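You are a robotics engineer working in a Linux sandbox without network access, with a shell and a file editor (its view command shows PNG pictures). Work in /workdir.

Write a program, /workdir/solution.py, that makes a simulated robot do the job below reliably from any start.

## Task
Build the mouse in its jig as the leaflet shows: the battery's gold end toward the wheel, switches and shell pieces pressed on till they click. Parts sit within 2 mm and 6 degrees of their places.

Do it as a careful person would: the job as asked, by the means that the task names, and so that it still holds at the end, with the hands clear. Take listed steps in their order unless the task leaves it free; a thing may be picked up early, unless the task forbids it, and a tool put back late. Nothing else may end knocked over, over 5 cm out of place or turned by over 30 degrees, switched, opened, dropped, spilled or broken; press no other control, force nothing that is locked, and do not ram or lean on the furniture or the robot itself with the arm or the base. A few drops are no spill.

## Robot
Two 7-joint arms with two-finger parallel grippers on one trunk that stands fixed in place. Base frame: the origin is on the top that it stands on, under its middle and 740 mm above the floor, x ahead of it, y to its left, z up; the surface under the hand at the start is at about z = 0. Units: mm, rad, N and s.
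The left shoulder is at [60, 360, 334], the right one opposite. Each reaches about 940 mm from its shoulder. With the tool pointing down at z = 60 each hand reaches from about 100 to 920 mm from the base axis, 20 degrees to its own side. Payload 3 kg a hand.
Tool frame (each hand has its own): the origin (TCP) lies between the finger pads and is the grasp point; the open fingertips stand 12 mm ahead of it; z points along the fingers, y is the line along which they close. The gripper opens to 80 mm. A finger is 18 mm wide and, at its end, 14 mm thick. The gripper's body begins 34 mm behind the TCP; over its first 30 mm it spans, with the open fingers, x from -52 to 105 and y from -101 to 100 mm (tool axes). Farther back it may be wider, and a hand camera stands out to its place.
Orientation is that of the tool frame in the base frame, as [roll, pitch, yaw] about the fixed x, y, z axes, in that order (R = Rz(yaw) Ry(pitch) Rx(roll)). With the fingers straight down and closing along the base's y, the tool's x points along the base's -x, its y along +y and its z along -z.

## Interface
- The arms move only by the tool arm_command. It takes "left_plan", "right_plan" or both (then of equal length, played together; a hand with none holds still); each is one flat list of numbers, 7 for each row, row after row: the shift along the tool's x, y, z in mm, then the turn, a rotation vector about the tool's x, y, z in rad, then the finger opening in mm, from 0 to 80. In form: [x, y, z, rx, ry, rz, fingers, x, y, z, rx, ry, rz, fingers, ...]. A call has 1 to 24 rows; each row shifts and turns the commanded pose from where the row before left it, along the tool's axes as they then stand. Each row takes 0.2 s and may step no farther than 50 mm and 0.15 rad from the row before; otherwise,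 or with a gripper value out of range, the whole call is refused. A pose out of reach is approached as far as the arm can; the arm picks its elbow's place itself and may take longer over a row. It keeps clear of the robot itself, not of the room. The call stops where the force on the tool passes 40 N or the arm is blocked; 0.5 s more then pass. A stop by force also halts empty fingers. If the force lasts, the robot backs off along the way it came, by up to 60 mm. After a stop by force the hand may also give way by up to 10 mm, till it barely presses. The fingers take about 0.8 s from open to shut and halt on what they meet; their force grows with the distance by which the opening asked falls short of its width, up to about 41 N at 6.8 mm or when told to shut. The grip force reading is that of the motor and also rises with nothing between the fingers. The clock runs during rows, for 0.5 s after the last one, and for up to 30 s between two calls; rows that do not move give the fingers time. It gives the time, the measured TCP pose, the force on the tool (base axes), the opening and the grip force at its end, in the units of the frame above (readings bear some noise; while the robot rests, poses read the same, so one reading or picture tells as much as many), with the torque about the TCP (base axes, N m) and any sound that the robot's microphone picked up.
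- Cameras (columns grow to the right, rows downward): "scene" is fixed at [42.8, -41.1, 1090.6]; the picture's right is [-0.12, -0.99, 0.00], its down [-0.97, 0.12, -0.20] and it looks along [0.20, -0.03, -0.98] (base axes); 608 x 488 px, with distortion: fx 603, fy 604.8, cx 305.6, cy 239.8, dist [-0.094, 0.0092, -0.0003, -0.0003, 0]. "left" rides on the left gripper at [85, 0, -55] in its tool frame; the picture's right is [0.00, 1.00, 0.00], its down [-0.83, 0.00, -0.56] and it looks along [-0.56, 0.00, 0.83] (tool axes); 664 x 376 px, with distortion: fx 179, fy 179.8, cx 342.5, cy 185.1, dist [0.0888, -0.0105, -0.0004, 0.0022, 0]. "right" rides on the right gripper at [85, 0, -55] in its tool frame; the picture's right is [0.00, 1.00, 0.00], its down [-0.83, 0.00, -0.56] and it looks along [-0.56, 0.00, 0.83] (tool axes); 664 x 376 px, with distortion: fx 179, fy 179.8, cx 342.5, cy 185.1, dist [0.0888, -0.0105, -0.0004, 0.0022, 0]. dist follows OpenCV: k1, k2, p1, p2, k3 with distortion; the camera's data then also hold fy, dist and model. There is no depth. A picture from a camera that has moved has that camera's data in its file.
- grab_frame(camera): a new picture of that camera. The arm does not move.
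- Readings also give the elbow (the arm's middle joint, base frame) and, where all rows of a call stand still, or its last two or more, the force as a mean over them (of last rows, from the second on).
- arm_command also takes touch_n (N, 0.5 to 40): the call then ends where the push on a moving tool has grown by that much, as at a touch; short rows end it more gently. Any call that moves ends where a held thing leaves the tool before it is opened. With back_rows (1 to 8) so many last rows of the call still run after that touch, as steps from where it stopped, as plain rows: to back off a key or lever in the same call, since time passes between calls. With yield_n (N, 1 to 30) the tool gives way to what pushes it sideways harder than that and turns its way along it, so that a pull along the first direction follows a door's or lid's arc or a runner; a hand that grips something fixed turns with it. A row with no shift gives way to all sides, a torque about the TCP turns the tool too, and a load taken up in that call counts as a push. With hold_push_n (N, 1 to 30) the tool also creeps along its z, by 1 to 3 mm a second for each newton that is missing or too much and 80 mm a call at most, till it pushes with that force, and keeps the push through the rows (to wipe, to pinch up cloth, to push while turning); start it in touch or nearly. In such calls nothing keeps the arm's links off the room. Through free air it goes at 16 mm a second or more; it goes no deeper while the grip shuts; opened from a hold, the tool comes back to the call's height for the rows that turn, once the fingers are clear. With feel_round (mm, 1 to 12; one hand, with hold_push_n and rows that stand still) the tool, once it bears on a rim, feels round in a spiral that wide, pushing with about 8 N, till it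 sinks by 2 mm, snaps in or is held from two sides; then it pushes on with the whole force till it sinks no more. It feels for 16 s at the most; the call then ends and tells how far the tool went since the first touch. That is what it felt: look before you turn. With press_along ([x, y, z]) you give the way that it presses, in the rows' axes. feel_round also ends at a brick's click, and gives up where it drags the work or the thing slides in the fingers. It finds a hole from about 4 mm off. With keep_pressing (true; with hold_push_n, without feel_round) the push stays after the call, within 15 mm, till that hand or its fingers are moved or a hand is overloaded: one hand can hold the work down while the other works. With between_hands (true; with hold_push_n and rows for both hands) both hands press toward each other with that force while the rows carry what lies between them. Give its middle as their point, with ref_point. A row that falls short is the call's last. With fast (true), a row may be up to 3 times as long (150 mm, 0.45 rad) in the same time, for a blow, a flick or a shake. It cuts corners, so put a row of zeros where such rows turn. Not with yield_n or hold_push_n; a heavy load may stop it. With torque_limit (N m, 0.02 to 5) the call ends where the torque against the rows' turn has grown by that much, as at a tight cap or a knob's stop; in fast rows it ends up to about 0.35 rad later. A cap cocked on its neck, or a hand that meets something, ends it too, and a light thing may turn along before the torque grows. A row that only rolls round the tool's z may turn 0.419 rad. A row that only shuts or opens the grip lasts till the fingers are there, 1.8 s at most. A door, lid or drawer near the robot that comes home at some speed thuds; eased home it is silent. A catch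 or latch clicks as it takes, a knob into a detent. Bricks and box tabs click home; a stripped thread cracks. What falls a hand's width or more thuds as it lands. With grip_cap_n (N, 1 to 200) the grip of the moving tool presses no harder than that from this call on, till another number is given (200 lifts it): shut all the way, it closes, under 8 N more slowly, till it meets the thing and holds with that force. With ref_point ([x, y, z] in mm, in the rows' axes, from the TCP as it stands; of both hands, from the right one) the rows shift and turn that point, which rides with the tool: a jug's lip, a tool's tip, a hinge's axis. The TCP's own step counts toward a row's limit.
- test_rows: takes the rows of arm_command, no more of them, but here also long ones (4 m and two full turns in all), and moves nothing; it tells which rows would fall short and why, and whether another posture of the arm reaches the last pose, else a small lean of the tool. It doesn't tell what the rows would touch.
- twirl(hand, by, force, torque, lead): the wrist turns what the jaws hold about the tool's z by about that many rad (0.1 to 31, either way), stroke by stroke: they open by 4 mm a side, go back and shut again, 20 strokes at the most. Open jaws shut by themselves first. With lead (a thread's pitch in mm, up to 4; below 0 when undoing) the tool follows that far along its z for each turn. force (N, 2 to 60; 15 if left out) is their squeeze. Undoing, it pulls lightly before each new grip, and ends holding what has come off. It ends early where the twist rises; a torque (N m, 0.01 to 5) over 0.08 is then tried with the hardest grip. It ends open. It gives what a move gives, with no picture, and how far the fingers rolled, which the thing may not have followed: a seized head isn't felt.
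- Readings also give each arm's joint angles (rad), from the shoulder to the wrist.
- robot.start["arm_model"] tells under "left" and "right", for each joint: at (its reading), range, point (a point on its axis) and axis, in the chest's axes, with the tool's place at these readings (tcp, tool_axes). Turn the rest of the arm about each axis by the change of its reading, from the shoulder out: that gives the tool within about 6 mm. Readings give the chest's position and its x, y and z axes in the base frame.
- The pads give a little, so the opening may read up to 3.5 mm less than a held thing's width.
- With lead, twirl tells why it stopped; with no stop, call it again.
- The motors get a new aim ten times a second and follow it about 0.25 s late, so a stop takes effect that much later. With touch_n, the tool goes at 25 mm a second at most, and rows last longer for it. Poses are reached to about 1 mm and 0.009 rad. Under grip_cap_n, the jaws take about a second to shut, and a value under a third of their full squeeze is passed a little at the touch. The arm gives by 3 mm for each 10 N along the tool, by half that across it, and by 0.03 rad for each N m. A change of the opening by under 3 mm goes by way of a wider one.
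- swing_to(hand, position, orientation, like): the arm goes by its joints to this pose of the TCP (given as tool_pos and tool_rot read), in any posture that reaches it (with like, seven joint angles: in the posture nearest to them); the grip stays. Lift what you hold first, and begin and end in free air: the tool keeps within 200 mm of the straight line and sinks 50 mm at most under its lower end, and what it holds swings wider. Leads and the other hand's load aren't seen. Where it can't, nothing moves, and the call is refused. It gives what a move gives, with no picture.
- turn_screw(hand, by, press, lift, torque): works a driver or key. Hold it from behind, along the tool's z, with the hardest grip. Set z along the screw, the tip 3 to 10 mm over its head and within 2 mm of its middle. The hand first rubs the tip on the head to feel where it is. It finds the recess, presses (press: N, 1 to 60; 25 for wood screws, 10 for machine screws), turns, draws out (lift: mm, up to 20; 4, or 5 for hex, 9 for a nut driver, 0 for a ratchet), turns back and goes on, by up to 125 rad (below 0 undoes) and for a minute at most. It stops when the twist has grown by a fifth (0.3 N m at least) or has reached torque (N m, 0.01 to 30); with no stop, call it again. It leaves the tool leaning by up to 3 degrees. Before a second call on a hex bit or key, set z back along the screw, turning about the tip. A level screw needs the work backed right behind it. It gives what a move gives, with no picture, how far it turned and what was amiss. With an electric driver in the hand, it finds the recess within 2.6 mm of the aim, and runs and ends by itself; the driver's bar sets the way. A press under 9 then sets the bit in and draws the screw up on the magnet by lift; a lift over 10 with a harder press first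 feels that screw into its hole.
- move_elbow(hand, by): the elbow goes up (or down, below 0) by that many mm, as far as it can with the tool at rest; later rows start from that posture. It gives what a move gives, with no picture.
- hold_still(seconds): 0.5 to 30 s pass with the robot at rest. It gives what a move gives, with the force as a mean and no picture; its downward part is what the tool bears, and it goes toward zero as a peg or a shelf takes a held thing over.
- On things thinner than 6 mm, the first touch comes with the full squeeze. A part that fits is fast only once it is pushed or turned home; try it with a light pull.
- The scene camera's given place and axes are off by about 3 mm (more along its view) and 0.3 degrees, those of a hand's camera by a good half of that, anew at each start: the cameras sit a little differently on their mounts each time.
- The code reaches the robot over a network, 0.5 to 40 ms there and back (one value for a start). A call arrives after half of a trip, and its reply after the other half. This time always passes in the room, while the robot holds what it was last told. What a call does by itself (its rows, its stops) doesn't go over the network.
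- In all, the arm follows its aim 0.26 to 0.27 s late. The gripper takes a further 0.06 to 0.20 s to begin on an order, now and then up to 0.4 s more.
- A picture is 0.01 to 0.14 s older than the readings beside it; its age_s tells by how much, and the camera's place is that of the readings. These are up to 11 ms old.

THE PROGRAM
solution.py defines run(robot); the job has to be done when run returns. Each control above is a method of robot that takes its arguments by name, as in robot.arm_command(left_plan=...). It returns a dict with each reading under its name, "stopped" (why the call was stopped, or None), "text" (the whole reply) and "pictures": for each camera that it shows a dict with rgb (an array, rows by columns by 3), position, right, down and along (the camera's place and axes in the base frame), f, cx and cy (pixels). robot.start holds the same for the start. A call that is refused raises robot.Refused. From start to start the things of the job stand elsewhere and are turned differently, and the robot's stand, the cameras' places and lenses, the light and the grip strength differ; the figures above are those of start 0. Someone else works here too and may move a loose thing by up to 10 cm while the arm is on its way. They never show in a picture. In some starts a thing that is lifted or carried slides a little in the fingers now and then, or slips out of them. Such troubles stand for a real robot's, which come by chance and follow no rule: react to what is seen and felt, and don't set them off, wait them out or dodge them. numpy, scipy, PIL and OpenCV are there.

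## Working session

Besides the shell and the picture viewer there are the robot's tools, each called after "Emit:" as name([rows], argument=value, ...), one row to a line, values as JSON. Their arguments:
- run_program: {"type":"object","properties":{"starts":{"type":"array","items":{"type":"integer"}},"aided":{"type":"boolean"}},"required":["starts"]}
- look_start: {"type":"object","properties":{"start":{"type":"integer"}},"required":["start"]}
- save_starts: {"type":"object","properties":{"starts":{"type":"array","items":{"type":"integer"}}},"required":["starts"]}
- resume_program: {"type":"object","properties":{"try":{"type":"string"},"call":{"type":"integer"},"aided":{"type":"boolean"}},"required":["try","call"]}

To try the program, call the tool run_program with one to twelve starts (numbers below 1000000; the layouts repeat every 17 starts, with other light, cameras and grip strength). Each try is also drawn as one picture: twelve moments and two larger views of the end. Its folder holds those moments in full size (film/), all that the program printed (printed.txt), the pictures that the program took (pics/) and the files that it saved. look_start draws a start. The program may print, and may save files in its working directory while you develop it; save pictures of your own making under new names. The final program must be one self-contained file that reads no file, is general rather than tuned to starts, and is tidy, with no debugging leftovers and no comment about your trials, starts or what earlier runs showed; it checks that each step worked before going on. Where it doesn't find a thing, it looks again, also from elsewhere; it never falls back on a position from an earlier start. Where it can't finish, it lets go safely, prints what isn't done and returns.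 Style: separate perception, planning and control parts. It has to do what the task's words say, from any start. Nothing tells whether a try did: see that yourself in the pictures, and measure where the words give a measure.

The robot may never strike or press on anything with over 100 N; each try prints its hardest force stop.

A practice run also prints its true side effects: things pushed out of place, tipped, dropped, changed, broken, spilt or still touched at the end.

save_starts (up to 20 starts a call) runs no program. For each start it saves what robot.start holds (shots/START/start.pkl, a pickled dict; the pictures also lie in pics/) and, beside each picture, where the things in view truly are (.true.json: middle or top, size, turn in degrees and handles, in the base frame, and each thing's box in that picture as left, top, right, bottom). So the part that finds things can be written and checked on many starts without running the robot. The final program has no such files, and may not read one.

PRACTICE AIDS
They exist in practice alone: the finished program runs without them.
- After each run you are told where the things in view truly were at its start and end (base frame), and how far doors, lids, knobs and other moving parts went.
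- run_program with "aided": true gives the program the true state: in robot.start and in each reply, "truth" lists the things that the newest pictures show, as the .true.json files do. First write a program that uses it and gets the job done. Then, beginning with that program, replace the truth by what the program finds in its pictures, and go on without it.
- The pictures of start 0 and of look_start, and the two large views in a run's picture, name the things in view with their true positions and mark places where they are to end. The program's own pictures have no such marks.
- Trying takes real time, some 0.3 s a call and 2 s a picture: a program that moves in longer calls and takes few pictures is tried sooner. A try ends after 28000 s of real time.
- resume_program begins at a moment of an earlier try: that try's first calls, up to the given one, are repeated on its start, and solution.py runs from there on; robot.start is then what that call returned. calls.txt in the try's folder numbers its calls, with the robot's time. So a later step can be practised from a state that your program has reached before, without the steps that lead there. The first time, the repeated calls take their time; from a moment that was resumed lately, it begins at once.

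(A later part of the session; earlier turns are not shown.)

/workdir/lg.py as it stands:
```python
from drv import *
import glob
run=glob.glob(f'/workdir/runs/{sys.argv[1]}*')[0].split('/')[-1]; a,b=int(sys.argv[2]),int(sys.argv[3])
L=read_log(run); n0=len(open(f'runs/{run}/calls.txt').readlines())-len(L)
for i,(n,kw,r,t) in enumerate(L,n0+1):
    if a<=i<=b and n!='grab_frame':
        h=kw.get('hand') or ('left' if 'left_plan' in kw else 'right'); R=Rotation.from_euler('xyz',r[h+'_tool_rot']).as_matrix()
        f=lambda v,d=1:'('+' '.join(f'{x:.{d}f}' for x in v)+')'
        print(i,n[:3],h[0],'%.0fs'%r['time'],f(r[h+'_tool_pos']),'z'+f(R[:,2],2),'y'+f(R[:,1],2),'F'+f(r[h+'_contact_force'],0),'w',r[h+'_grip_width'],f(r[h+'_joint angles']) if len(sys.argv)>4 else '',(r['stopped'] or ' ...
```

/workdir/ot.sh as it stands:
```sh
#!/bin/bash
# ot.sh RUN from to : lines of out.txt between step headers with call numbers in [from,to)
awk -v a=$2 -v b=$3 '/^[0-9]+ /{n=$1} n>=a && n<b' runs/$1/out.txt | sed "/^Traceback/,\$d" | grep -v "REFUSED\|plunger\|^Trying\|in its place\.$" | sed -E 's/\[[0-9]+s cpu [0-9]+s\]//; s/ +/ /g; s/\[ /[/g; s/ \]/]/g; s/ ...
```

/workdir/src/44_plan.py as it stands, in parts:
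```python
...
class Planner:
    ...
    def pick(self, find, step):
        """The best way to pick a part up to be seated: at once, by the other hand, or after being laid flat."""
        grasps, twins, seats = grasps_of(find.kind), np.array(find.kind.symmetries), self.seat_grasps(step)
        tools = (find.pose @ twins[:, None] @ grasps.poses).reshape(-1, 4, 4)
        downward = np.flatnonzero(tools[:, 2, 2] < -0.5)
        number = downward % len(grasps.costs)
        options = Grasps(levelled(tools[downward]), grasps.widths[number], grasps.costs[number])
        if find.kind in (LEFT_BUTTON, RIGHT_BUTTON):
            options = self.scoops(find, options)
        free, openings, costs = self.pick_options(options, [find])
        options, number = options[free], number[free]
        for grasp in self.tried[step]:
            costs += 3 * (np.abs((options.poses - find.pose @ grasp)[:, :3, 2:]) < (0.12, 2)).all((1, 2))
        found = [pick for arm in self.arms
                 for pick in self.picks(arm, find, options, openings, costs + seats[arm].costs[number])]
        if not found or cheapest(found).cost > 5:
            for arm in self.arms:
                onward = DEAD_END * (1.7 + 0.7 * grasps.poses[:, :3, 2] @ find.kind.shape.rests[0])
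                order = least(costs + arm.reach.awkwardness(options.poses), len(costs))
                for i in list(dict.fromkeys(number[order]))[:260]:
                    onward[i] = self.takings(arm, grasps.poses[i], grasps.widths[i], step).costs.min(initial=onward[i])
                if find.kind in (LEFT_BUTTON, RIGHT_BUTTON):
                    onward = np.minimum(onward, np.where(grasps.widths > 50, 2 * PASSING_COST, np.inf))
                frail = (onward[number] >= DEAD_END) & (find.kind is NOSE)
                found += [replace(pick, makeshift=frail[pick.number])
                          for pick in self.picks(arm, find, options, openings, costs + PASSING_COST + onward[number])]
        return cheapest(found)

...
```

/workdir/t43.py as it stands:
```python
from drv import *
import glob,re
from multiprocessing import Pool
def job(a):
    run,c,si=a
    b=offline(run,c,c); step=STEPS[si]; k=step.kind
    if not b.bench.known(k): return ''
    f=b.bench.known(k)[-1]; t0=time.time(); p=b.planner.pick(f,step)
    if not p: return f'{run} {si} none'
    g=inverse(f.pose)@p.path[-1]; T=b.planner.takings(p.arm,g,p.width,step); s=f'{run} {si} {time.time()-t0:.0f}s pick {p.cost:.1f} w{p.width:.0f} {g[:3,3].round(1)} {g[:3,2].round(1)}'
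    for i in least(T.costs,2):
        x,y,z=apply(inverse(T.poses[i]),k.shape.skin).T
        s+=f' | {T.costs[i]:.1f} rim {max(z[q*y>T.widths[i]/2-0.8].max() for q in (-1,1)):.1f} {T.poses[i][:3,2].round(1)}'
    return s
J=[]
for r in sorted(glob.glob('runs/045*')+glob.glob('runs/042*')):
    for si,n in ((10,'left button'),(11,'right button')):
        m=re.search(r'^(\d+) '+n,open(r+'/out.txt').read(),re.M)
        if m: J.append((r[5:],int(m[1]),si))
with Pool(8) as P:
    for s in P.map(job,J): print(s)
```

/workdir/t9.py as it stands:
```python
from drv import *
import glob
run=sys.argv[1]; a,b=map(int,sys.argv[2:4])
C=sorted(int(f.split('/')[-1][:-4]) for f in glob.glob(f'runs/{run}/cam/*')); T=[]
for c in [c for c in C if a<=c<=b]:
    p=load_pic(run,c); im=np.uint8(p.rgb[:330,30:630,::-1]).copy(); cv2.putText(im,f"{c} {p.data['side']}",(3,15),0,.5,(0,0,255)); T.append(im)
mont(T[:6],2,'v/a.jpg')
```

```bash
cd /workdir && sed -i 's/np.where(grasps.widths > 50, 2 \* PASSING_COST, np.inf)/np.where(grasps.widths > 50, 4 * PASSING_COST, np.inf)/' src/44_plan.py && cat t41.py && (time python t43.py | grep -v "w10") ; timeout 280 python t41.py
```

```text
from drv import *
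import glob
run='042_start137'
sts=sorted(int(f.split('_')[-1][:-4]) for f in glob.glob(f'runs/{run}/state_*.pkl'))
for i,h,up in ((10,0.3,(-.91,.21,.36)),(11,1.9,(.9,.21,.39))):
  c,step=sts[i],STEPS[i]; k=step.kind
  b=offline(run,c,c)
  b.bench.loose=[f for f in b.bench.loose if f.kind is not k]
  f=Find(k,lying(k,unit(up),h,b.bench.free_spot())); b.bench.loose.append(f)
  for n in range(3):
    a=b.planner.pick(f,step); g=inverse(f.pose)@a.path[-1]; b.planner.tried[step].append(g)
    a.arm.held=Find(k,inverse(g)); a.arm.readings[a.arm.side+'_grip_width']=53.7
    T,R=b.planner.takings(a.arm,g,53.7,step),b.planner.relays(a.arm,g,53.7,step); s=b.planner.seating(a.arm,step)
    print(n,round(a.cost,1),g[:3,3],'seat',s and s.cost,'take',T.costs.min(),T.widths[T.costs.argmin()],'relay',R.costs.min(),R.widths[R.costs.argmin()])
042_start136 11 none
042_start149 11 none
045_start156 10 5s pick 8.9 w37 [-7.6 20.5 18. ] [-0.9  0.2  0.5] | 3.0 rim 11.8 [ 0.7 -0.3 -0.7] | 3.2 rim 11.8 [ 0.7 -0.3 -0.7]
045_start156 11 none
045_start158 10 6s pick 3.0 w56 [-17.1  32.4  20.2] [-0.6  0.1 -0.8]
0 14.9 [-22.08  31.48  16.62] seat None take inf 56.0452006457586 relay 5.5167430026925 37.3114554580124
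1 15.2 [-21.27  31.37  15.23] seat None take inf 56.0452006457586 relay 5.528510198230187 37.3114554580124
2 15.4 [-23.88  32.35  11.56] seat None take inf 56.0452006457586 relay 5.529537645658769 37.3114554580124
0 9.6 [22.72 31.6   9.16] seat None take inf 56.0452006457586 relay 5.833613443984193 37.42044976265021
1 10.3 [21.75 31.19 18.58] seat None take inf 56.0452006457586 relay 5.1029638596482965 10.0
2 11.5 [24.17 32.4  14.18] seat None take inf 56.0452006457586 relay 5.469695533999122 37.42044976265021
real	0m29.583s
user	0m52.810s
sys	0m4.245s
```

```bash
cd /workdir && cp dev_a.py solution.py && cat solution.py
```

```text
import sys; sys.path.insert(0,'/workdir')
from drv import *
def run(robot):
    out=sys.stdout; sys.stdout=open('out.txt','w',1)
    try: lib.run(Logged(robot))
    except Exception: traceback.print_exc(file=sys.stdout)
    print(lib.LOG.n,clock()); sys.stdout=out
    L=open('out.txt').readlines(); print(''.join([l[:110].rstrip()+'\n' for l in L if l.startswith('!!')][-12:]+L[-2:]))
```

Emit:
run_program(starts=[180,181,182,183,184,185,186,187], aided=true)

```text
start 180: the program ran to its end; ended at 1332 s after 822 calls; force stops 0; side effects: none; picture: runs/047_start180/film.png
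truly, at the start (base frame, mm): mouse circuit board middle [363.0, 220.0, 21.0], turned -105.0 degrees; mouse battery middle [404.0, -127.0, 19.0], turned 101.0 degrees; red microswitch middle [398.0, 87.0, 17.0], turned -4.0 degrees; orange speed key middle [345.0, -62.0, 16.0], turned -131.0 degrees; left mouse button middle [265.0, 263.0, 20.0], turned -131.0 degrees; right mouse button middle [359.0, -200.0, 20.0], turned 59.0 degrees; teal palm cover middle [410.0, -25.0, 28.0], turned -147.0 degrees; mouse leaflet middle [577.0, -55.0, 133.0], turned -89.0 degrees
truly, at the end (base frame, mm): mouse circuit board middle [276.0, -34.0, 30.0], turned -90.0 degrees; scroll wheel middle [285.0, -35.0, 37.0], turned -89.0 degrees; nose strip middle [302.0, -34.0, 27.0], turned -90.0 degrees; orange speed key middle [264.0, -34.0, 37.0], turned -90.0 degrees; left mouse button middle [281.0, -17.0, 33.0], turned -89.0 degrees; right mouse button middle [281.0, -51.0, 33.0], turned -91.0 degrees; teal palm cover middle [225.0, -34.0, 33.0], turned -90.0 degrees
!! 294 it slipped out of the fingers
!! 665 it slipped out of the fingers
!! 765 it slipped out of the fingers
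The mouse is built.
816 [1221s cpu 173s 361M]

start 181: the program ran to its end; ended at 1378 s after 848 calls; force stops 0; side effects: none; picture: runs/047_start181/film.png
truly, at the start (base frame, mm): sensor lens middle [122.0, -46.0, 8.0], turned -137.0 degrees; mouse circuit board middle [242.0, 272.0, 21.0], turned -165.0 degrees; steel weight middle [416.0, 18.0, 19.0], turned 75.0 degrees; steel weight middle [101.0, -2.0, 7.0], turned -139.0 degrees; scroll wheel middle [255.0, 50.0, 26.0], turned -90.0 degrees; mouse battery middle [162.0, 192.0, 19.0], turned -59.0 degrees; red microswitch middle [239.0, 148.0, 17.0], turned 132.0 degrees; red microswitch middle [141.0, -154.0, 17.0], turned -102.0 degrees; nose strip middle [366.0, 21.0, 16.0], turned 171.0 degrees; orange speed key middle [406.0, -91.0, 16.0], turned -145.0 degrees; left mouse button middle [346.0, -200.0, 20.0], turned -49.0 degrees; right mouse button middle [335.0, -87.0, 20.0], turned -76.0 degrees; teal palm cover middle [333.0, 235.0, 28.0], turned -136.0 degrees; mouse leaflet middle [578.0, -57.0, 133.0], turned -90.0 degrees; brown work board middle [300.0, -35.0, 15.0], turned -90.0 degrees; grey mouse base middle [250.0, -35.0, 19.0], turned -90.0 degrees
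truly, at the end (base frame, mm): scroll wheel middle [285.0, -34.0, 37.0], turned -89.0 degrees; nose strip middle [302.0, -35.0, 27.0], turned -89.0 degrees; orange speed key middle [264.0, -35.0, 37.0], turned -89.0 degrees; left mouse button middle [281.0, -18.0, 33.0], turned -88.0 degrees; right mouse button middle [282.0, -52.0, 33.0], turned -90.0 degrees; teal palm cover middle [225.0, -36.0, 33.0], turned -89.0 degrees
!! 569 it slipped out of the fingers
!! 615 the left arm stopped on its way: out of reach
!! 637 it slipped out of the fingers
The mouse is built.
843 [1303s cpu 199s 436M]

start 182: the program ran to its end; ended at 2501 s after 1404 calls; force stops 0; side effects: ms right on the floor; picture: runs/047_start182/film.png
truly, at the start (base frame, mm): sensor lens middle [385.0, -224.0, 20.0], turned -85.0 degrees; mouse circuit board middle [449.0, -22.0, 21.0], turned 170.0 degrees; steel weight middle [335.0, -122.0, 19.0], turned 129.0 degrees; scroll wheel middle [305.0, 50.0, 26.0], turned -90.0 degrees; mouse battery middle [374.0, -288.0, 19.0], turned -153.0 degrees; red microswitch middle [382.0, -10.0, 17.0], turned -93.0 degrees; nose strip middle [146.0, -128.0, 4.0], turned 54.0 degrees; orange speed key middle [155.0, -24.0, 2.0], turned -156.0 degrees; left mouse button middle [486.0, 120.0, 20.0], turned -1.0 degrees; right mouse button middle [209.0, 71.0, 20.0], turned 44.0 degrees; teal palm cover middle [260.0, 232.0, 28.0], turned 101.0 degrees; mouse leaflet middle [625.0, -35.0, 133.0], turned -90.0 degrees; brown work board middle [350.0, -35.0, 15.0], turned -90.0 degrees
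truly, at the end (base frame, mm): sensor lens middle [311.0, -36.0, 22.0], turned -90.0 degrees; mouse circuit board middle [325.0, -36.0, 30.0], turned -91.0 degrees; steel weight middle [276.0, -19.0, 22.0], turned -114.0 degrees; steel weight middle [275.0, -52.0, 22.0], turned -85.0 degrees; scroll wheel middle [333.0, -36.0, 37.0], turned -93.0 degrees; mouse battery middle [274.0, -35.0, 22.0], turned -90.0 degrees; red microswitch middle [336.0, -49.0, 27.0], turned -92.0 degrees; nose strip middle [351.0, -36.0, 27.0], turned -91.0 degrees; orange speed key middle [313.0, -36.0, 37.0], turned -91.0 degrees; left mouse button middle [330.0, -19.0, 33.0], turned -89.0 degrees; teal palm cover middle [260.0, 232.0, 28.0], turned 101.0 degrees; grey mouse base middle [299.0, -36.0, 19.0], turned -90.0 degrees; brown work board middle [350.0, -35.0, 15.0], turned -90.0 degrees
!! 392 it does not sit in its place
!! 395 there is no room to grasp it
!! 404 there is no room to grasp it
!! 413 there is no room to grasp it
!! 422 there is no room to grasp it
!! 431 there is no room to grasp it
!! 440 there is no room to grasp it
!! 449 there is no room to grasp it
!! 647 it slipped out of the fingers
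!! 780 it slipped out of the fingers
KeyError: 'dev limit'
1401 [2558s cpu 768s 695M]

start 183: the program ran to its end; ended at 1330 s after 791 calls; force stops 0; side effects: none; picture: runs/047_start183/film.png
truly, at the start (base frame, mm): sensor lens middle [320.0, -256.0, 20.0], turned 101.0 degrees; mouse circuit board middle [113.0, 16.0, 9.0], turned -58.0 degrees; steel weight middle [395.0, -130.0, 19.0], turned 52.0 degrees; steel weight middle [226.0, -340.0, 19.0], turned 158.0 degrees; scroll wheel middle [255.0, 50.0, 26.0], turned -90.0 degrees; mouse battery middle [225.0, 78.0, 19.0], turned 167.0 degrees; red microswitch middle [133.0, -56.0, 5.0], turned 41.0 degrees; red microswitch middle [96.0, 181.0, 5.0], turned -143.0 degrees; nose strip middle [364.0, -106.0, 16.0], turned -88.0 degrees; orange speed key middle [204.0, -190.0, 16.0], turned -128.0 degrees; left mouse button middle [346.0, 220.0, 20.0], turned 121.0 degrees; right mouse button middle [118.0, -130.0, 21.0], turned -74.0 degrees; teal palm cover middle [363.0, -52.0, 28.0], turned 93.0 degrees; mouse leaflet middle [585.0, -23.0, 133.0], turned -90.0 degrees; brown work board middle [300.0, -35.0, 15.0], turned -90.0 degrees; grey mouse base middle [250.0, -35.0, 19.0], turned -90.0 degrees
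truly, at the end (base frame, mm): mouse circuit board middle [277.0, -35.0, 30.0], turned -90.0 degrees; scroll wheel middle [285.0, -34.0, 37.0], turned -90.0 degrees; red microswitch middle [288.0, -48.0, 27.0], turned 89.0 degrees; nose strip middle [302.0, -35.0, 27.0], turned -90.0 degrees; orange speed key middle [264.0, -35.0, 37.0], turned -90.0 degrees; left mouse button middle [281.0, -18.0, 33.0], turned -90.0 degrees; right mouse button middle [281.0, -52.0, 33.0], turned -90.0 degrees; teal palm cover middle [225.0, -35.0, 33.0], turned -90.0 degrees
The mouse is built.
786 [1274s cpu 203s 576M]

start 184: the program ran to its end; ended at 1526 s after 920 calls; force stops 0; side effects: none; picture: runs/047_start184/film.png
truly, at the start (base frame, mm): sensor lens middle [253.0, -324.0, 20.0], turned 23.0 degrees; mouse circuit board middle [375.0, 161.0, 21.0], turned 106.0 degrees; steel weight middle [108.0, -13.0, 7.0], turned 7.0 degrees; steel weight middle [307.0, -19.0, 19.0], turned 136.0 degrees; scroll wheel middle [255.0, 0.0, 26.0], turned -90.0 degrees; mouse battery middle [393.0, -183.0, 19.0], turned 20.0 degrees; red microswitch middle [214.0, -277.0, 17.0], turned 96.0 degrees; red microswitch middle [215.0, 219.0, 17.0], turned 168.0 degrees; nose strip middle [175.0, -211.0, 16.0], turned -46.0 degrees; orange speed key middle [343.0, -118.0, 16.0], turned -173.0 degrees; left mouse button middle [347.0, -66.0, 20.0], turned -167.0 degrees; right mouse button middle [384.0, 84.0, 20.0], turned 6.0 degrees; teal palm cover middle [161.0, 90.0, 27.0], turned 79.0 degrees; mouse leaflet middle [575.0, -85.0, 133.0], turned -90.0 degrees; brown work board middle [300.0, -85.0, 15.0], turned -90.0 degrees
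truly, at the end (base frame, mm): steel weight middle [226.0, -101.0, 22.0], turned 19.0 degrees; steel weight middle [227.0, -68.0, 22.0], turned -153.0 degrees; scroll wheel middle [284.0, -85.0, 37.0], turned -92.0 degrees; mouse battery middle [226.0, -84.0, 22.0], turned -91.0 degrees; nose strip middle [302.0, -85.0, 27.0], turned -93.0 degrees; orange speed key middle [263.0, -85.0, 37.0], turned -91.0 degrees; left mouse button middle [281.0, -68.0, 33.0], turned -91.0 degrees; right mouse button middle [281.0, -102.0, 33.0], turned -92.0 degrees; teal palm cover middle [225.0, -84.0, 33.0], turned -91.0 degrees
!! 697 it slipped out of the fingers
The mouse is built.
919 [1387s cpu 200s 481M]

start 185: the program ran to its end; ended at 1276 s after 743 calls; force stops 0; side effects: none; picture: runs/047_start185/film.png
truly, at the start (base frame, mm): sensor lens middle [394.0, -76.0, 20.0], turned -155.0 degrees; mouse circuit board middle [408.0, -145.0, 21.0], turned -93.0 degrees; steel weight middle [340.0, -233.0, 19.0], turned 135.0 degrees; steel weight middle [141.0, 27.0, 19.0], turned -178.0 degrees; scroll wheel middle [255.0, 50.0, 26.0], turned -90.0 degrees; mouse battery middle [423.0, 12.0, 19.0], turned 80.0 degrees; red microswitch middle [409.0, 47.0, 17.0], turned -156.0 degrees; nose strip middle [371.0, 37.0, 16.0], turned -29.0 degrees; left mouse button middle [89.0, -94.0, 8.0], turned 100.0 degrees; right mouse button middle [265.0, -98.0, 20.0], turned -5.0 degrees; teal palm cover middle [361.0, 167.0, 28.0], turned 41.0 degrees; mouse leaflet middle [575.0, -35.0, 133.0], turned -90.0 degrees; brown work board middle [300.0, -35.0, 15.0], turned -90.0 degrees; grey mouse base middle [250.0, -35.0, 19.0], turned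 -90.0 degrees
truly, at the end (base frame, mm): steel weight middle [227.0, -51.0, 22.0], turned -129.0 degrees; steel weight middle [227.0, -18.0, 22.0], turned -116.0 degrees; scroll wheel middle [285.0, -34.0, 37.0], turned -89.0 degrees; mouse battery middle [227.0, -34.0, 21.0], turned -88.0 degrees; nose strip middle [302.0, -34.0, 27.0], turned -90.0 degrees; orange speed key middle [264.0, -34.0, 37.0], turned -90.0 degrees; left mouse button middle [281.0, -18.0, 33.0], turned -90.0 degrees; right mouse button middle [281.0, -51.0, 33.0], turned -91.0 degrees; teal palm cover middle [225.0, -35.0, 33.0], turned -89.0 degrees
!! 192 the left arm stopped on its way: out of reach
!! 201 the left arm stopped on its way: out of reach
The mouse is built.
739 [1252s cpu 208s 407M]

start 186: the program ran to its end; ended at 1244 s after 744 calls; force stops 1, the hardest at 40 N; side effects: none; picture: runs/047_start186/film.png
truly, at the start (base frame, mm): sensor lens middle [304.0, -76.0, 20.0], turned 131.0 degrees; mouse circuit board middle [466.0, 204.0, 21.0], turned 115.0 degrees; steel weight middle [304.0, -147.0, 19.0], turned 17.0 degrees; steel weight middle [225.0, -214.0, 19.0], turned -153.0 degrees; scroll wheel middle [305.0, 100.0, 26.0], turned -90.0 degrees; mouse battery middle [168.0, 221.0, 7.0], turned -1.0 degrees; red microswitch middle [389.0, 169.0, 17.0], turned 146.0 degrees; red microswitch middle [330.0, 248.0, 17.0], turned -13.0 degrees; nose strip middle [282.0, 65.0, 16.0], turned -40.0 degrees; orange speed key middle [421.0, -212.0, 16.0], turned -109.0 degrees; left mouse button middle [371.0, 271.0, 20.0], turned -96.0 degrees; right mouse button middle [515.0, 85.0, 19.0], turned -175.0 degrees; teal palm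 cover middle [440.0, -1.0, 28.0], turned -10.0 degrees; mouse leaflet middle [625.0, 15.0, 133.0], turned -90.0 degrees; brown work board middle [350.0, 15.0, 15.0], turned -90.0 degrees
truly, at the end (base frame, mm): steel weight middle [277.0, -1.0, 22.0], turned -36.0 degrees; steel weight middle [277.0, 33.0, 22.0], turned -68.0 degrees; scroll wheel middle [335.0, 16.0, 37.0], turned -91.0 degrees; mouse battery middle [276.0, 17.0, 22.0], turned -90.0 degrees; nose strip middle [352.0, 16.0, 27.0], turned -91.0 degrees; orange speed key middle [313.0, 16.0, 37.0], turned -91.0 degrees; left mouse button middle [331.0, 33.0, 33.0], turned -89.0 degrees; right mouse button middle [331.0, -1.0, 33.0], turned -92.0 degrees; teal palm cover middle [275.0, 16.0, 33.0], turned -90.0 degrees
!! 609 it is no longer where it was seen
The mouse is built.
739 [1254s cpu 224s 486M]

start 187: the program ran to its end; ended at 3025 s after 1403 calls; force stops 1, the hardest at 40 N; side effects: none; picture: runs/047_start187/film.png
truly, at the start (base frame, mm): sensor lens middle [142.0, 33.0, 20.0], turned 146.0 degrees; mouse circuit board middle [415.0, -176.0, 21.0], turned -88.0 degrees; steel weight middle [311.0, 14.0, 19.0], turned -19.0 degrees; steel weight middle [361.0, -124.0, 19.0], turned 52.0 degrees; scroll wheel middle [255.0, 0.0, 26.0], turned -90.0 degrees; mouse battery middle [387.0, -58.0, 19.0], turned 100.0 degrees; red microswitch middle [264.0, 168.0, 17.0], turned 39.0 degrees; red microswitch middle [300.0, -158.0, 17.0], turned -9.0 degrees; nose strip middle [265.0, -382.0, 16.0], turned 124.0 degrees; orange speed key middle [318.0, -325.0, 16.0], turned -18.0 degrees; left mouse button middle [341.0, 38.0, 23.0], turned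 69.0 degrees; right mouse button middle [119.0, -235.0, 8.0], turned 24.0 degrees; teal palm cover middle [110.0, 141.0, 21.0], turned 94.0 degrees; mouse leaflet middle [574.0, -50.0, 133.0], turned -90.0 degrees; brown work board middle [300.0, -85.0, 15.0], turned -90.0 degrees; grey mouse base middle [250.0, -85.0, 19.0], turned -90.0 degrees
truly, at the end (base frame, mm): sensor lens middle [271.0, -86.0, 26.0], turned -84.0 degrees; mouse circuit board middle [284.0, -84.0, 36.0], turned -84.0 degrees; steel weight middle [311.0, 14.0, 19.0], turned -19.0 degrees; steel weight middle [361.0, -124.0, 19.0], turned 52.0 degrees; scroll wheel middle [292.0, -83.0, 42.0], turned -84.0 degrees; mouse battery middle [235.0, -89.0, 24.0], turned -84.0 degrees; red microswitch middle [294.0, -70.0, 33.0], turned -84.0 degrees; red microswitch middle [297.0, -95.0, 33.0], turned -84.0 degrees; left mouse button middle [342.0, 38.0, 23.0], turned 69.0 degrees; right mouse button middle [119.0, -235.0, 8.0], turned 24.0 degrees; teal palm cover middle [110.0, 141.0, 21.0], turned 94.0 degrees; grey mouse base middle [259.0, -87.0, 23.0], turned -84.0 degrees; brown work board middle [300.0, -85.0, 15.0], turned -90.0 degrees; mouse leaflet middle [574.0, -50.0, 133.0], turned -90.0 degrees
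!! 292 it slid in the fingers
!! 365 it does not sit in its place
!! 524 there is no room to grasp it
!! 691 there is no room to grasp it
!! 862 there is no room to grasp it
!! 1032 there is no room to grasp it
!! 1115 the fingers missed it
KeyError: 'dev limit'
1401 [3648s cpu 1734s 514M]
```

```bash
cd /workdir; ./ot.sh 047_start187 280 600 | cut -c1-170 | head -60; python lg.py 047_start187 335 360 | cut -c1-200
```

```text
281 battery [536s cpu 129s 385M]
 again 0.94 0.24 cost 3.4
 grasp right [0.14 -0.08 0.04] [-0.2 0.1 -0.] width 13.1 of 14.0 [0.7 0.1 -0.5] 0
 held 1 [-0.09 0.05 0.04] [0. 0.4 0.5] 81 0.85 13.1
 held 1 [0.79 -0.09 1.34] [0. 1. 0.6] 65 0.69 13.1
!! 292 it slid in the fingers 
292 battery [553s cpu 132s 385M]
 board 294 [-0.2 -0.04 0.] [0. 0. -0.3] 1.53
 held 3 [-0.18 0.19 2.17] [0. 0.2 0.1] 94 1.03 13.1
 held 1 [-0.01 -0.12 0.15] [0. 0.7 0.4] 86 0.9 13.1
 held 1 [0.11 -0.07 0.25] [0. 0.5 0.5] 74 0.77 13.1
 hover 312 right [0.19 -0.49 11.81] [-126.9 126.7 1.]
 held 1 [0.16 -0.03 0.14] [0. -0.3 -0.] 83 0.88 13.1
 poke [-0.18 0.16 4.44] 2 0 13.1
 tuck [-0.19 -2.3 0.] [0.3 0.6 -0.1]
 base 324 [0.64 -0.68 -0.01] [0. -0. 1.5] 0.95 placed [-0.81 0.84 3.09] [0.4 -0. -1.3] 0.88 true [0.3 0.4 0.3] yaw -90.0 tilt 12
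 base 330 [0.63 0.48 -0.] [-0. -0. 1.4] 0.9 placed [-0.88 0.03 3.13] [0.9 0. -2.4] 0.87 true [-0. 0.3 0.3] yaw -90.0 tilt 12
 tuck [0.75 -2.02 0.3] [-0.6 0.5 0.]
 press battery 336 [-2.42 -0.15 3.49] [-0.2 -0. 0.] {'snaps': 2, 'pops': 0} [-1.3 -25.27 28.6] [-0. -0. -1.]
 base 342 [0.51 0.15 -0.] [-0. 0. 1.6] 0.96 placed [-0.88 -0.5 3.16] [0.7 0. -1.7] 0.86 true [-0.2 0.3 0.2] yaw -90.0 tilt 15
 base 348 [0.47 -0.08 -0.] [-0. 0. 1.5] 0.86 placed [-0.71 -0.07 3.4] [0.4 0. -2.] 0.86 true [-0.4 0.4 -0.] yaw -90.0 tilt 15
 tuck [0.15 -1.7 -0.] [0.1 0.4 -0.9]
 press battery 354 [-1.66 0.45 3.29] [-0.1 0.2 -0.] {'snaps': 2, 'pops': 0} [0. -25.3 28.6] [-0. 0. -1.]
 base 360 [0.15 -0.33 -0.] [-0. 0. 1.5] 1.04 placed [-0.79 -1.01 2.71] [0.6 0. -1.7] 0.83 true [0.8 0. 0.7] yaw -90.0 tilt 17
 base 365 [-0.02 -0.36 0.01] [-0. -0. 1.5] 0.88 placed [-0.5 -0.76 2.95] [0.4 0. -1.9] 0.86 true [0.6 0.1 0.4] yaw -90.0 tilt 17
!! 365 it does not sit in its place 
366 battery [671s cpu 150s 385M]
 board 369 [-0.05 -0.11 0.] [-0. -0. 0.] 1.18
 in seat 397 [-0.78 1.35 0.89] [-0.1 2.1 -5.3] 0.83
 in seat 426 [0.72 1.63 0.11] [0. -0.5 -1.1] 0.95
 in seat 455 [0.67 2.39 0.03] [0. -0.5 -1.5] 0.9
 in seat 484 [0.86 2.41 0.27] [0. -0.4 -1.4] 0.91
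 in seat 513 [0.83 2.44 0.35] [0. -0.9 -1.5] 0.86
!! 524 there is no room to grasp it 
525 battery [1188s cpu 399s 501M]
 board 527 [0.01 0.27 0.] [0. 0. -0.6] 1.1
 in seat 544 [0.68 2.58 -0.19] [0. -0.4 -1.8] 0.9
 in seat 573 [-0.07 1.49 2.14] [0.1 -2.6 -5.5] 0.83
 in seat 602 [0.58 1.36 0.09] [0. -0.6 -3.6] 0.92
 in seat 631 [1.05 -0.72 0.04] [0. -0.2 -1.6] 0.94
 in seat 656 [0.8 -0.66 0.31] [-0. 0.4 0.3] 0.94
 in seat 680 [1.42 1.52 2.17] [0.1 -3.8 -1.] 0.86
!! 691 there is no room to grasp it 
335 arm r 567s (224.8 -84.3 43.8) z(0.00 -0.00 -1.00) y(-0.02 1.00 -0.00) F(-1 -0 1) w 0.1  ight hand): the force on the tool changed by as mu 
336 arm r 569s (222.8 -85.1 44.1) z(0.00 -0.00 -1.00) y(-0.02 1.00 -0.00) F(-1 0 0) w 0.1   
337 arm r 571s (224.3 -85.7 109.9) z(0.00 -0.00 -1.00) y(-0.02 1.00 -0.00) F(-1 -0 0) w 0.1   
338 swi r 574s (300.7 -53.4 74.8) z(-0.33 -0.14 -0.93) y(-0.50 0.87 0.05) F(-0 -0 1) w 0.1   
340 swi r 577s (255.0 -51.4 152.5) z(-0.62 -0.08 -0.78) y(-0.59 -0.62 0.52) F(0 1 0) w 0.1   
341 swi r 578s (211.6 -80.2 100.9) z(-0.77 -0.09 -0.63) y(-0.37 -0.74 0.56) F(-1 0 -0) w 0.1   
343 swi r 581s (188.8 -65.9 127.8) z(-0.40 0.28 -0.88) y(-0.85 -0.48 0.23) F(-0 -1 -0) w 0.1   
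344 swi r 582s (200.5 -48.3 87.1) z(-0.32 0.40 -0.86) y(-0.95 -0.12 0.30) F(1 -1 0) w 0.1   
346 swi r 584s (216.4 -75.0 99.9) z(-0.23 0.38 -0.90) y(-0.97 -0.20 0.16) F(-0 1 -1) w 0.1   
347 swi r 586s (208.7 -95.4 99.3) z(-0.57 -0.49 -0.66) y(0.06 -0.82 0.56) F(1 -0 -1) w 0.1   
349 swi r 591s (230.7 -76.1 125.9) z(-0.39 -0.26 -0.89) y(-0.44 -0.79 0.42) F(0 -1 -0) w 0.1   
350 swi r 593s (224.9 -86.6 110.1) z(-0.00 -0.00 -1.00) y(-1.00 -0.02 0.00) F(0 0 -0) w 0.1   
351 arm r 594s (225.1 -86.1 60.5) z(-0.00 -0.00 -1.00) y(-1.00 -0.03 0.00) F(0 -0 -0) w 0.1   
352 swi r 595s (224.7 -86.3 52.4) z(-0.00 -0.00 -1.00) y(-1.00 -0.03 0.00) F(0 0 -0) w 0.1   
353 arm r 598s (224.7 -85.5 43.9) z(-0.00 -0.00 -1.00) y(-1.00 -0.03 0.00) F(-0 -0 1) w 0.1  ight hand): the force on the tool changed by as mu 
354 arm r 600s (223.0 -85.7 43.9) z(-0.00 -0.00 -1.00) y(-1.00 -0.03 0.00) F(0 0 -1) w 0.1   
355 arm r 602s (222.3 -85.9 110.1) z(-0.00 -0.00 -1.00) y(-1.00 -0.03 0.00) F(-0 0 0) w 0.1   
356 swi r 605s (276.3 -28.8 76.0) z(-0.23 -0.25 -0.94) y(-0.86 0.50 0.08) F(0 0 -0) w 0.1   
358 swi r 608s (238.2 -57.3 139.9) z(-0.54 -0.14 -0.83) y(-0.64 -0.57 0.51) F(-1 1 -0) w 0.1   
359 swi r 609s (211.4 -80.3 100.7) z(-0.77 -0.10 -0.63) y(-0.37 -0.74 0.56) F(1 0 -0) w 0.1   
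```

```bash
cd /workdir && ./ot.sh 047_start182 300 900 | grep -v "held 1" | cut -c1-170 | head -120
```

```text
315 weight [488s cpu 85s 404M]
 again 1.13 0.17 cost 3.5
 grasp left [-0.12 0.07 -0.46] [0.1 0.1 0.1] width 9.8 of 10.9 [-0.1 -0.4 0.2] 0
 hover 329 left [4.07 2.35 13.25] [39. -145.5 10.4]
 poke [0.63 -0.48 5.12] 2 0 9.8
 poke [-0.16 0.82 3.82] 2 0 9.8
 poke [-0.27 0.32 4.02] 2 0 9.8
 poke [0.43 -0.58 4.42] 2 0 9.8
 poke [-0.65 0.45 3.72] 2 0 9.8
 poke [0.57 -0.3 4.41] 2 0 9.8
 poke [0.37 -0.2 4.21] 2 0 9.8
 poke [0.17 0.1 4.21] 2 0 9.8
 poke [-0.03 0. 4.11] 2 0 9.8
 poke [-0.47 -0.18 4.12] 2 0 9.8
 poke [-0.24 -1.2 4.11] 2 0 9.8
 poke [0.17 0.21 3.51] 2 0 9.8
 poke [-0.57 0.32 3.42] 2 0 9.8
 poke [-0.57 -0.28 3.42] 2 0 9.8
 poke [1.05 0.01 3.62] 2 0 9.8
 poke [-0.26 0.83 3.02] 2 0 9.8
 base 372 [0.35 -0.6 -0.04] [0. 0. -0.2] 1.63 placed [-2.93 2.3 1.01] [-8.6 -8.1 0.] 0.9 true [-1.6 -1.4 0.8] yaw -118.0 tilt 32
 base 377 [0.25 -0.83 -0.03] [0. 0. -0.3] 1.52 placed [-2.81 1.42 1.17] [-14.1 -9.3 0.] 1.1 true [-0.4 -1.5 0.7] yaw -118.0 tilt 32
 press weight 381 [0.12 -0.57 3.63] [-0.1 -0.2 -0.1] {'snaps': 2, 'pops': 0} [17. -24. 28.1] [0. 0. -1.]
 base 387 [0.17 -0.75 -0.03] [0. 0. -0.3] 1.68 placed [-3.49 1.34 0.97] [-12.2 -4.3 -0.] 1.06 true [-0.4 -2.2 0.9] yaw -120.0 tilt 30
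 base 392 [0.24 -0.81 -0.02] [0. 0. -0.1] 1.54 placed [-2.98 0.95 0.88] [-16.3 -8.7 -0.] 1.19 true [-0. -1.6 0.9] yaw -120.0 tilt 30
!! 392 it does not sit in its place 
393 weight [592s cpu 97s 404M]
 board 395 [-0.01 -0.09 0.] [-0. 0. 0.1] 1.7
!! 395 there is no room to grasp it 
396 weight [667s cpu 136s 432M]
 board 398 [-0.44 0.3 0.] [0. 0. 0.2] 1.71
 review 404 [0.56 -0.46 0.03] [-4.4 -3.4 1.8] 1.13
!! 404 there is no room to grasp it 
405 weight [734s cpu 171s 432M]
 board 407 [0.13 0.09 -0.] [0. -0. 0.] 1.85
 review 413 [-0.45 0.62 -0.3] [2.5 2.3 -1.1] 1.33
!! 413 there is no room to grasp it 
414 weight [795s cpu 208s 437M]
 board 416 [0.12 -0.02 0.] [0. -0. 0.] 1.83
 review 422 [0.2 -0.2 -0.1] [-1.6 -1.2 0.7] 1.28
!! 422 there is no room to grasp it 
423 weight [869s cpu 249s 437M]
 board 425 [0.17 0.35 -0.] [0. -0. -0.] 1.84
 review 431 [-0.18 0.06 -0.03] [0.7 0.6 -0.3] 1.33
!! 431 there is no room to grasp it 
432 weight [935s cpu 285s 437M]
 board 434 [0.38 0.12 0.] [0. -0. 0.] 1.84
 review 440 [-0.47 0.18 -0.16] [2.3 1.6 -0.9] 1.41
!! 440 there is no room to grasp it 
441 weight [992s cpu 318s 437M]
 board 443 [0.17 0.11 0.] [0. -0. -0.] 1.84
 review 449 [0.19 0.22 -0.13] [2. 1. -0.8] 1.42
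!! 449 there is no room to grasp it 
450 weight [1064s cpu 356s 437M]
 board 452 [0.12 0.18 -0.] [0. -0. 0.] 1.85
 review 458 [-0.46 0.05 -0.08] [3.2 1. -1.1] 1.42
 again 0.66 0.17 cost 3.5
 grasp left [0.01 -0.21 0.39] [-0. -0.1 -0.1] width 10.8 of 10.8 [0.1 0.2 0.9] 0
 laid 470 [440. 14. 18.] [-0.03 -0.22 -2.84] [-0.2 0.1 0.2] [0.22 -0.23 0.95]
 examined 480 [440. 14. 18.] 88 2 False ('weight', ([434.8, 13.3, 18.7]), 1.03)
 again 0.99 0.2 cost 3.2
 grasp left [-0.01 0.08 -0.39] [-0.2 0. -0.1] width 9.8 of 10.9 [0.2 0.2 -0.2] 0
 hover 492 left [-0. 0.14 14.61] [126.8 -126.8 1.1]
 poke [0.22 -0.2 4.41] 2 0 9.8
 poke [-0.18 -0.21 4.11] 2 0 9.8
 poke [-0.08 -0.06 2.41] 2 0 9.9
 base 508 [0.43 -0.59 -0.01] [0. 0. -0.7] 1.71 placed [-0.22 -0.11 -0.33] [-1.6 1. 0.] 1.38 true [0. 0.1 1.2] yaw -85.0 tilt 0
 still wheel 1.14 [-0.62 -0.31 0.27] [-0.1 0.1 -1.3]
 still battery 1.03 [-0.03 0.84 0.17] [0. -0. -0.1]
 still weight 1.07 [0.52 0.05 0.19] [0.1 -0.3 -0.]
 still weight 1.38 [-0. 0. 0.01] [-0.1 0.1 0.]
508 speed key [1165s cpu 378s 437M]
 again 0.91 0.41 cost 4.8
 grasp left [0.13 -0.37 0.3] [-0.1 0.1 -0.2] width 5.3 of 5.8 [-0.4 -1.2 -0.1] 1.2
 held 3 [0.36 0.23 -1.74] [-0.5 0.3 -0.4] 44 0.89 5.3
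 held 2 [0.94 0.09 0.08] [0. 1.1 -0.4] 36 0.86 5.3
 grasp right [-0.64 0.02 0.28] [-0.1 0.1 0.] width 8.8 of 9.0 [0.4 -0.2 0.6] 0
 held 3 [-0.53 0.51 -0.79] [-0.5 -0.8 -0.2] 48 1.01 8.8
 hover 560 right [-0.34 -8.16 32.61] [-109.7 -109.7 -29.7]
 poke [-0.19 0.73 -0.07] 3 0 8.8
 base 572 [0.44 0.01 0.] [0. 0. -0.7] 1.63 placed [-0.32 0.25 0.32] [1.2 -0.2 0.4] 1.02 true [0. 0.5 0.] yaw -91.0 tilt 0
 still wheel 0.91 [-0.02 -0.12 0.05] [-0. 0.1 -1.]
 still battery 0.98 [-0.13 0.75 0.54] [0. 0.1 0.]
 still weight 1.4 [0.32 -0.48 0.35] [-0. -0.3 -0.]
 still weight 1.13 [-0.21 0.07 0.14] [-0.1 0.1 0.]
572 nose strip [1257s cpu 386s 437M]
 again 0.88 0.14 cost 4.7
 grasp left [-0.21 -0.5 0.13] [0.3 -0.2 0.] width 8.4 of 9.4 [0.2 0.3 0.4] 0
 held 3 [-0.96 -0.11 0.09] [0.2 -0.7 0.1] 47 1.37 8.4
 held 2 [0.61 0.28 0.36] [-0. 0.6 -0.4] 26 1.19 8.4
 grasp right [0.07 -0.22 0.37] [-0. -0.1 -0.] width 8.4 of 9.4 [-0.6 -0.1 0.9] 0
 held 3 [0.11 -0. -0.13] [-0. -0.8 0.] 38 1.35 8.4
 hover 627 right [0. 55.42 31.27] [-126.8 -126.9 -0.9]
 poke [-0.12 0.42 -0.29] 4 0 8.4
 base 638 [0.42 0.01 0.] [0. 0. -0.7] 1.52 placed [0.3 0.03 0.1] [0.7 0.4 -0.1] 0.95 true [0.7 0.6 -0.1] yaw -91.0 tilt 0
 still wheel 0.84 [0. -0.68 -0.11] [-0. 0. -0.1]
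 still battery 0.92 [-0.29 1.12 0.06] [-0. -0. 0.1]
 still weight 1.09 [0.22 -0.69 -0.03] [-0.1 0.2 0.]
 still weight 1.12 [-0.05 0.07 -0.] [0. -0. -0.]
638 left button [1348s cpu 394s 437M]
 again 1.01 0.49 cost 4.6
 grasp right [0.17 0.29 0.32] [0.1 -0. 0.2] width 8.9 of 10.0 [-0.5 -0.5 0.] 0
!! 647 it slipped out of the fingers 
647 left button [1357s cpu 395s 437M]
 !! the right arm stopped in a swing: stopped (right hand): the held thing left the tool; the commanded pose is now the measured one [[1.09 0.24 0. 2.46 -0.28 0.66 -0.77]
 board 653 [-0.1 0.17 0.] [-0. 0. 0.2] 1.68
 examined 660 [438. 114. 25.] 1306 2 False ('left button', ([439.7, 111.2, 20.1]), 1.02)
 again 1.1 0.36 cost 5.4
 grasp right [-0.24 0.25 0.04] [-0.1 0. 0.] width 9.0 of 10.0 [-0.3 0.5 0.7] 0
 held 3 [-0.42 0.15 1.31] [0.7 -3.5 -0.1] 100 0.89 9.0
 held 2 [0.25 0.24 -0.2] [-0.8 1.8 -0.2] 113 0.96 9.0
 grasp left [-0.53 0. -0.01] [-0.1 0.2 -0.2] width 54.6 of 56.0 [-0.3 0. 0.7] 0
 held 3 [-0.22 0.28 -0.13] [0.1 -1.5 -0.1] 90 0.91 54.7
 hover 716 left [-19.08 31.34 19.3] [-29.1 -146. -8.2]
 poke [0.5 -0.72 5.72] 4 0 54.7
 base 728 [0.47 -0.95 0.] [0. 0. -0.9] 1.39 placed [-0.21 -0.04 0.48] [-2. 1. 0.5] 0.81 true [0.2 0.5 0.6] yaw -90.0 tilt 3
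 press left button 732 [0.03 0.13 1.19] [-0.1 0.3 -0.2] {'snaps': 5, 'pops': 0} [-31.29 19.5 45.61] [0. 0. -1.]
 base 738 [0.39 -0.52 -0.] [0. 0. -0.5] 1.36 placed [0.07 -0.13 -0.43] [-0.1 1.1 0.7] 0.84 true [-0. 0.4 0.6] yaw -89.0 tilt 0
 still weight 1.46 [0.43 -0.81 0.09] [-0. -0.3 -0.]
 still weight 1.27 [-0.05 -0.05 -0.05] [0. -0. -0.]
```

```bash
cd /workdir && ./ot.sh 047_start182 738 900 | cut -c1-170 | head -30; python lg.py 047_start182 770 783 | cut -c1-200; python lg.py 047_start187 310 320 | cut -c1-180; python t9.py 047_start187 318 330; cp v/a.jpg v/b.jpg; python t9.py 047_start182 760 779
```

```text
738 right button [1486s cpu 411s 437M]
 again 0.85 0.28 cost 6.2
 grasp right [0.48 0.43 0.1] [-0. 0.1 0.2] width 8.9 of 10.0 [-0.4 -0.2 -0.4] 0
 held 3 [-3. -0.06 2.32] [0.2 -0.1 0.9] 74 0.76 8.8
 held 1 [0.38 0.74 0.26] [4.1 1. -2.] 45 0.56 8.8
 held 2 [-4.05 0.31 1.49] [1. 6.7 -0.8] 60 0.66 8.8
 grasp left [0.51 0.31 -0.27] [0.4 -0. -0.] width 53.9 of 56.0 [1.6 0. 0.] 0
!! 780 it slipped out of the fingers 
780 right button [1539s cpu 415s 437M]
 board 783 [0.15 -0.38 0.] [-0. 0. 0.3] 1.76
 in seat 800 [0.23 2.49 3.54] [5.9 6. -1.2] -0.37
 in mouse 800 [-16. 32. 22.] 0.34 0.19
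 in mouse 800 [-14. 30. 27.] 0.18 0.2
 in mouse 800 [-17. 27. 24.] 0.28 0.36
 in mouse 800 [-13. 31. 26.] 0.12 0.1
 in mouse 800 [-12. -2. 31.] -0.09 -0.47
 in mouse 800 [-11. -3. 39.] -0.06 -0.6
 in mouse 800 [-14. 38. 22.] 0.22 0.15
 in mouse 800 [-8. 31. 28.] 0.2 0.17
 in mouse 800 [-6. 31. 26.] 0.09 0.1
 in mouse 800 [-14. 22. 28.] 0.06 -0.06
 in mouse 800 [-13. -12. 35.] -0.23 -0.64
 in mouse 800 [-12. -20. 41.] -0.29 -0.66
 in mouse 800 [-12. -48. 42.] -0.24 -0.52
 in mouse 800 [-12. -29. 36.] -0.31 -0.59
 in mouse 800 [17. -4. 20.] -0.22 -0.49
 in mouse 800 [7. 2. 37.] -0.41 -0.47
 in mouse 800 [17. -13. 20.] -0.24 -0.52
 in mouse 800 [12. -17. 43.] -0.32 -0.52
 in mouse 800 [9. -32. 16.] -0.22 -0.39
770 arm l 1438s (433.2 102.5 182.4) z(0.22 -0.98 0.04) y(-0.50 -0.07 0.87) F(-1 -1 -1) w 61.7   
771 swi l 1439s (433.2 99.9 182.5) z(0.22 -0.98 0.04) y(-0.50 -0.07 0.87) F(0 -1 0) w 61.7   
772 swi l 1440s (435.3 88.1 181.5) z(0.22 -0.98 0.04) y(-0.50 -0.07 0.87) F(-0 -0 -1) w 61.7   
773 arm l 1441s (436.0 88.1 181.2) z(0.21 -0.98 0.04) y(-0.50 -0.07 0.86) F(2 0 0) w 53.9   
774 arm r 1442s (439.1 59.5 165.0) z(-0.15 0.93 -0.34) y(-0.74 0.12 0.66) F(-2 1 3) w 8.8   
775 arm r 1444s (439.2 59.5 164.9) z(-0.16 0.93 -0.34) y(-0.74 0.12 0.66) F(-0 -1 0) w 14.3   
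776 arm r 1445s (451.6 -14.8 191.8) z(-0.16 0.93 -0.34) y(-0.74 0.12 0.66) F(0 -1 0) w 14.3   
778 swi r 1449s (380.1 -470.5 470.1) z(0.00 0.00 -1.00) y(0.00 1.00 0.00) F(-0 -0 0) w 14.3   
779 swi l 1450s (384.8 69.5 170.3) z(-0.11 -0.96 -0.27) y(-0.86 -0.05 0.50) F(0 -0 -0) w 53.9   
780 swi l 1451s (331.2 39.7 130.3) z(-0.30 -0.91 -0.30) y(-0.80 0.06 0.60) F(0 0 1) w 0.3   the held thing left the tool; the commanded pose  
781 swi l 1453s (313.7 20.2 126.2) z(-0.54 -0.67 -0.52) y(-0.84 0.34 0.43) F(0 0 1) w 0.3   thud, thud
782 swi l 1455s (362.2 -3.4 79.5) z(-0.34 -0.15 -0.93) y(-0.50 0.87 0.04) F(-0 1 0) w 0.3   
310 swi r 524s (224.6 -82.4 109.9) z(0.01 -0.26 -0.97) y(0.00 0.97 -0.26) F(1 0 -0) w 13.1   
312 arm r 525s (225.7 -82.8 52.1) z(0.01 -0.26 -0.97) y(0.00 0.97 -0.26) F(0 1 -0) w 13.1   
314 swi r 526s (224.3 -82.5 50.0) z(0.01 -0.26 -0.97) y(0.00 0.97 -0.26) F(-0 0 0) w 13.1   
315 swi r 527s (224.3 -82.6 45.8) z(0.02 -0.26 -0.97) y(0.01 0.97 -0.26) F(1 -0 0) w 13.1   
316 arm r 530s (224.9 -82.5 37.5) z(0.02 -0.26 -0.97) y(0.00 0.97 -0.26) F(-0 1 0) w 13.1  ight hand): the force on the tool changed by as mu 
317 arm r 532s (222.6 -82.3 38.2) z(0.02 -0.26 -0.97) y(0.00 0.97 -0.26) F(0 1 -0) w 13.1   
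318 arm r 533s (222.6 -82.1 38.3) z(0.02 -0.26 -0.97) y(0.00 0.97 -0.26) F(-1 1 0) w 18.1   
319 arm r 535s (222.2 -82.8 110.1) z(0.02 -0.26 -0.97) y(0.00 0.97 -0.26) F(-1 0 -0) w 18.0   
320 swi r 537s (293.9 -59.3 83.7) z(-0.17 -0.19 -0.97) y(-0.29 0.95 -0.13) F(0 1 0) w 18.0   
```

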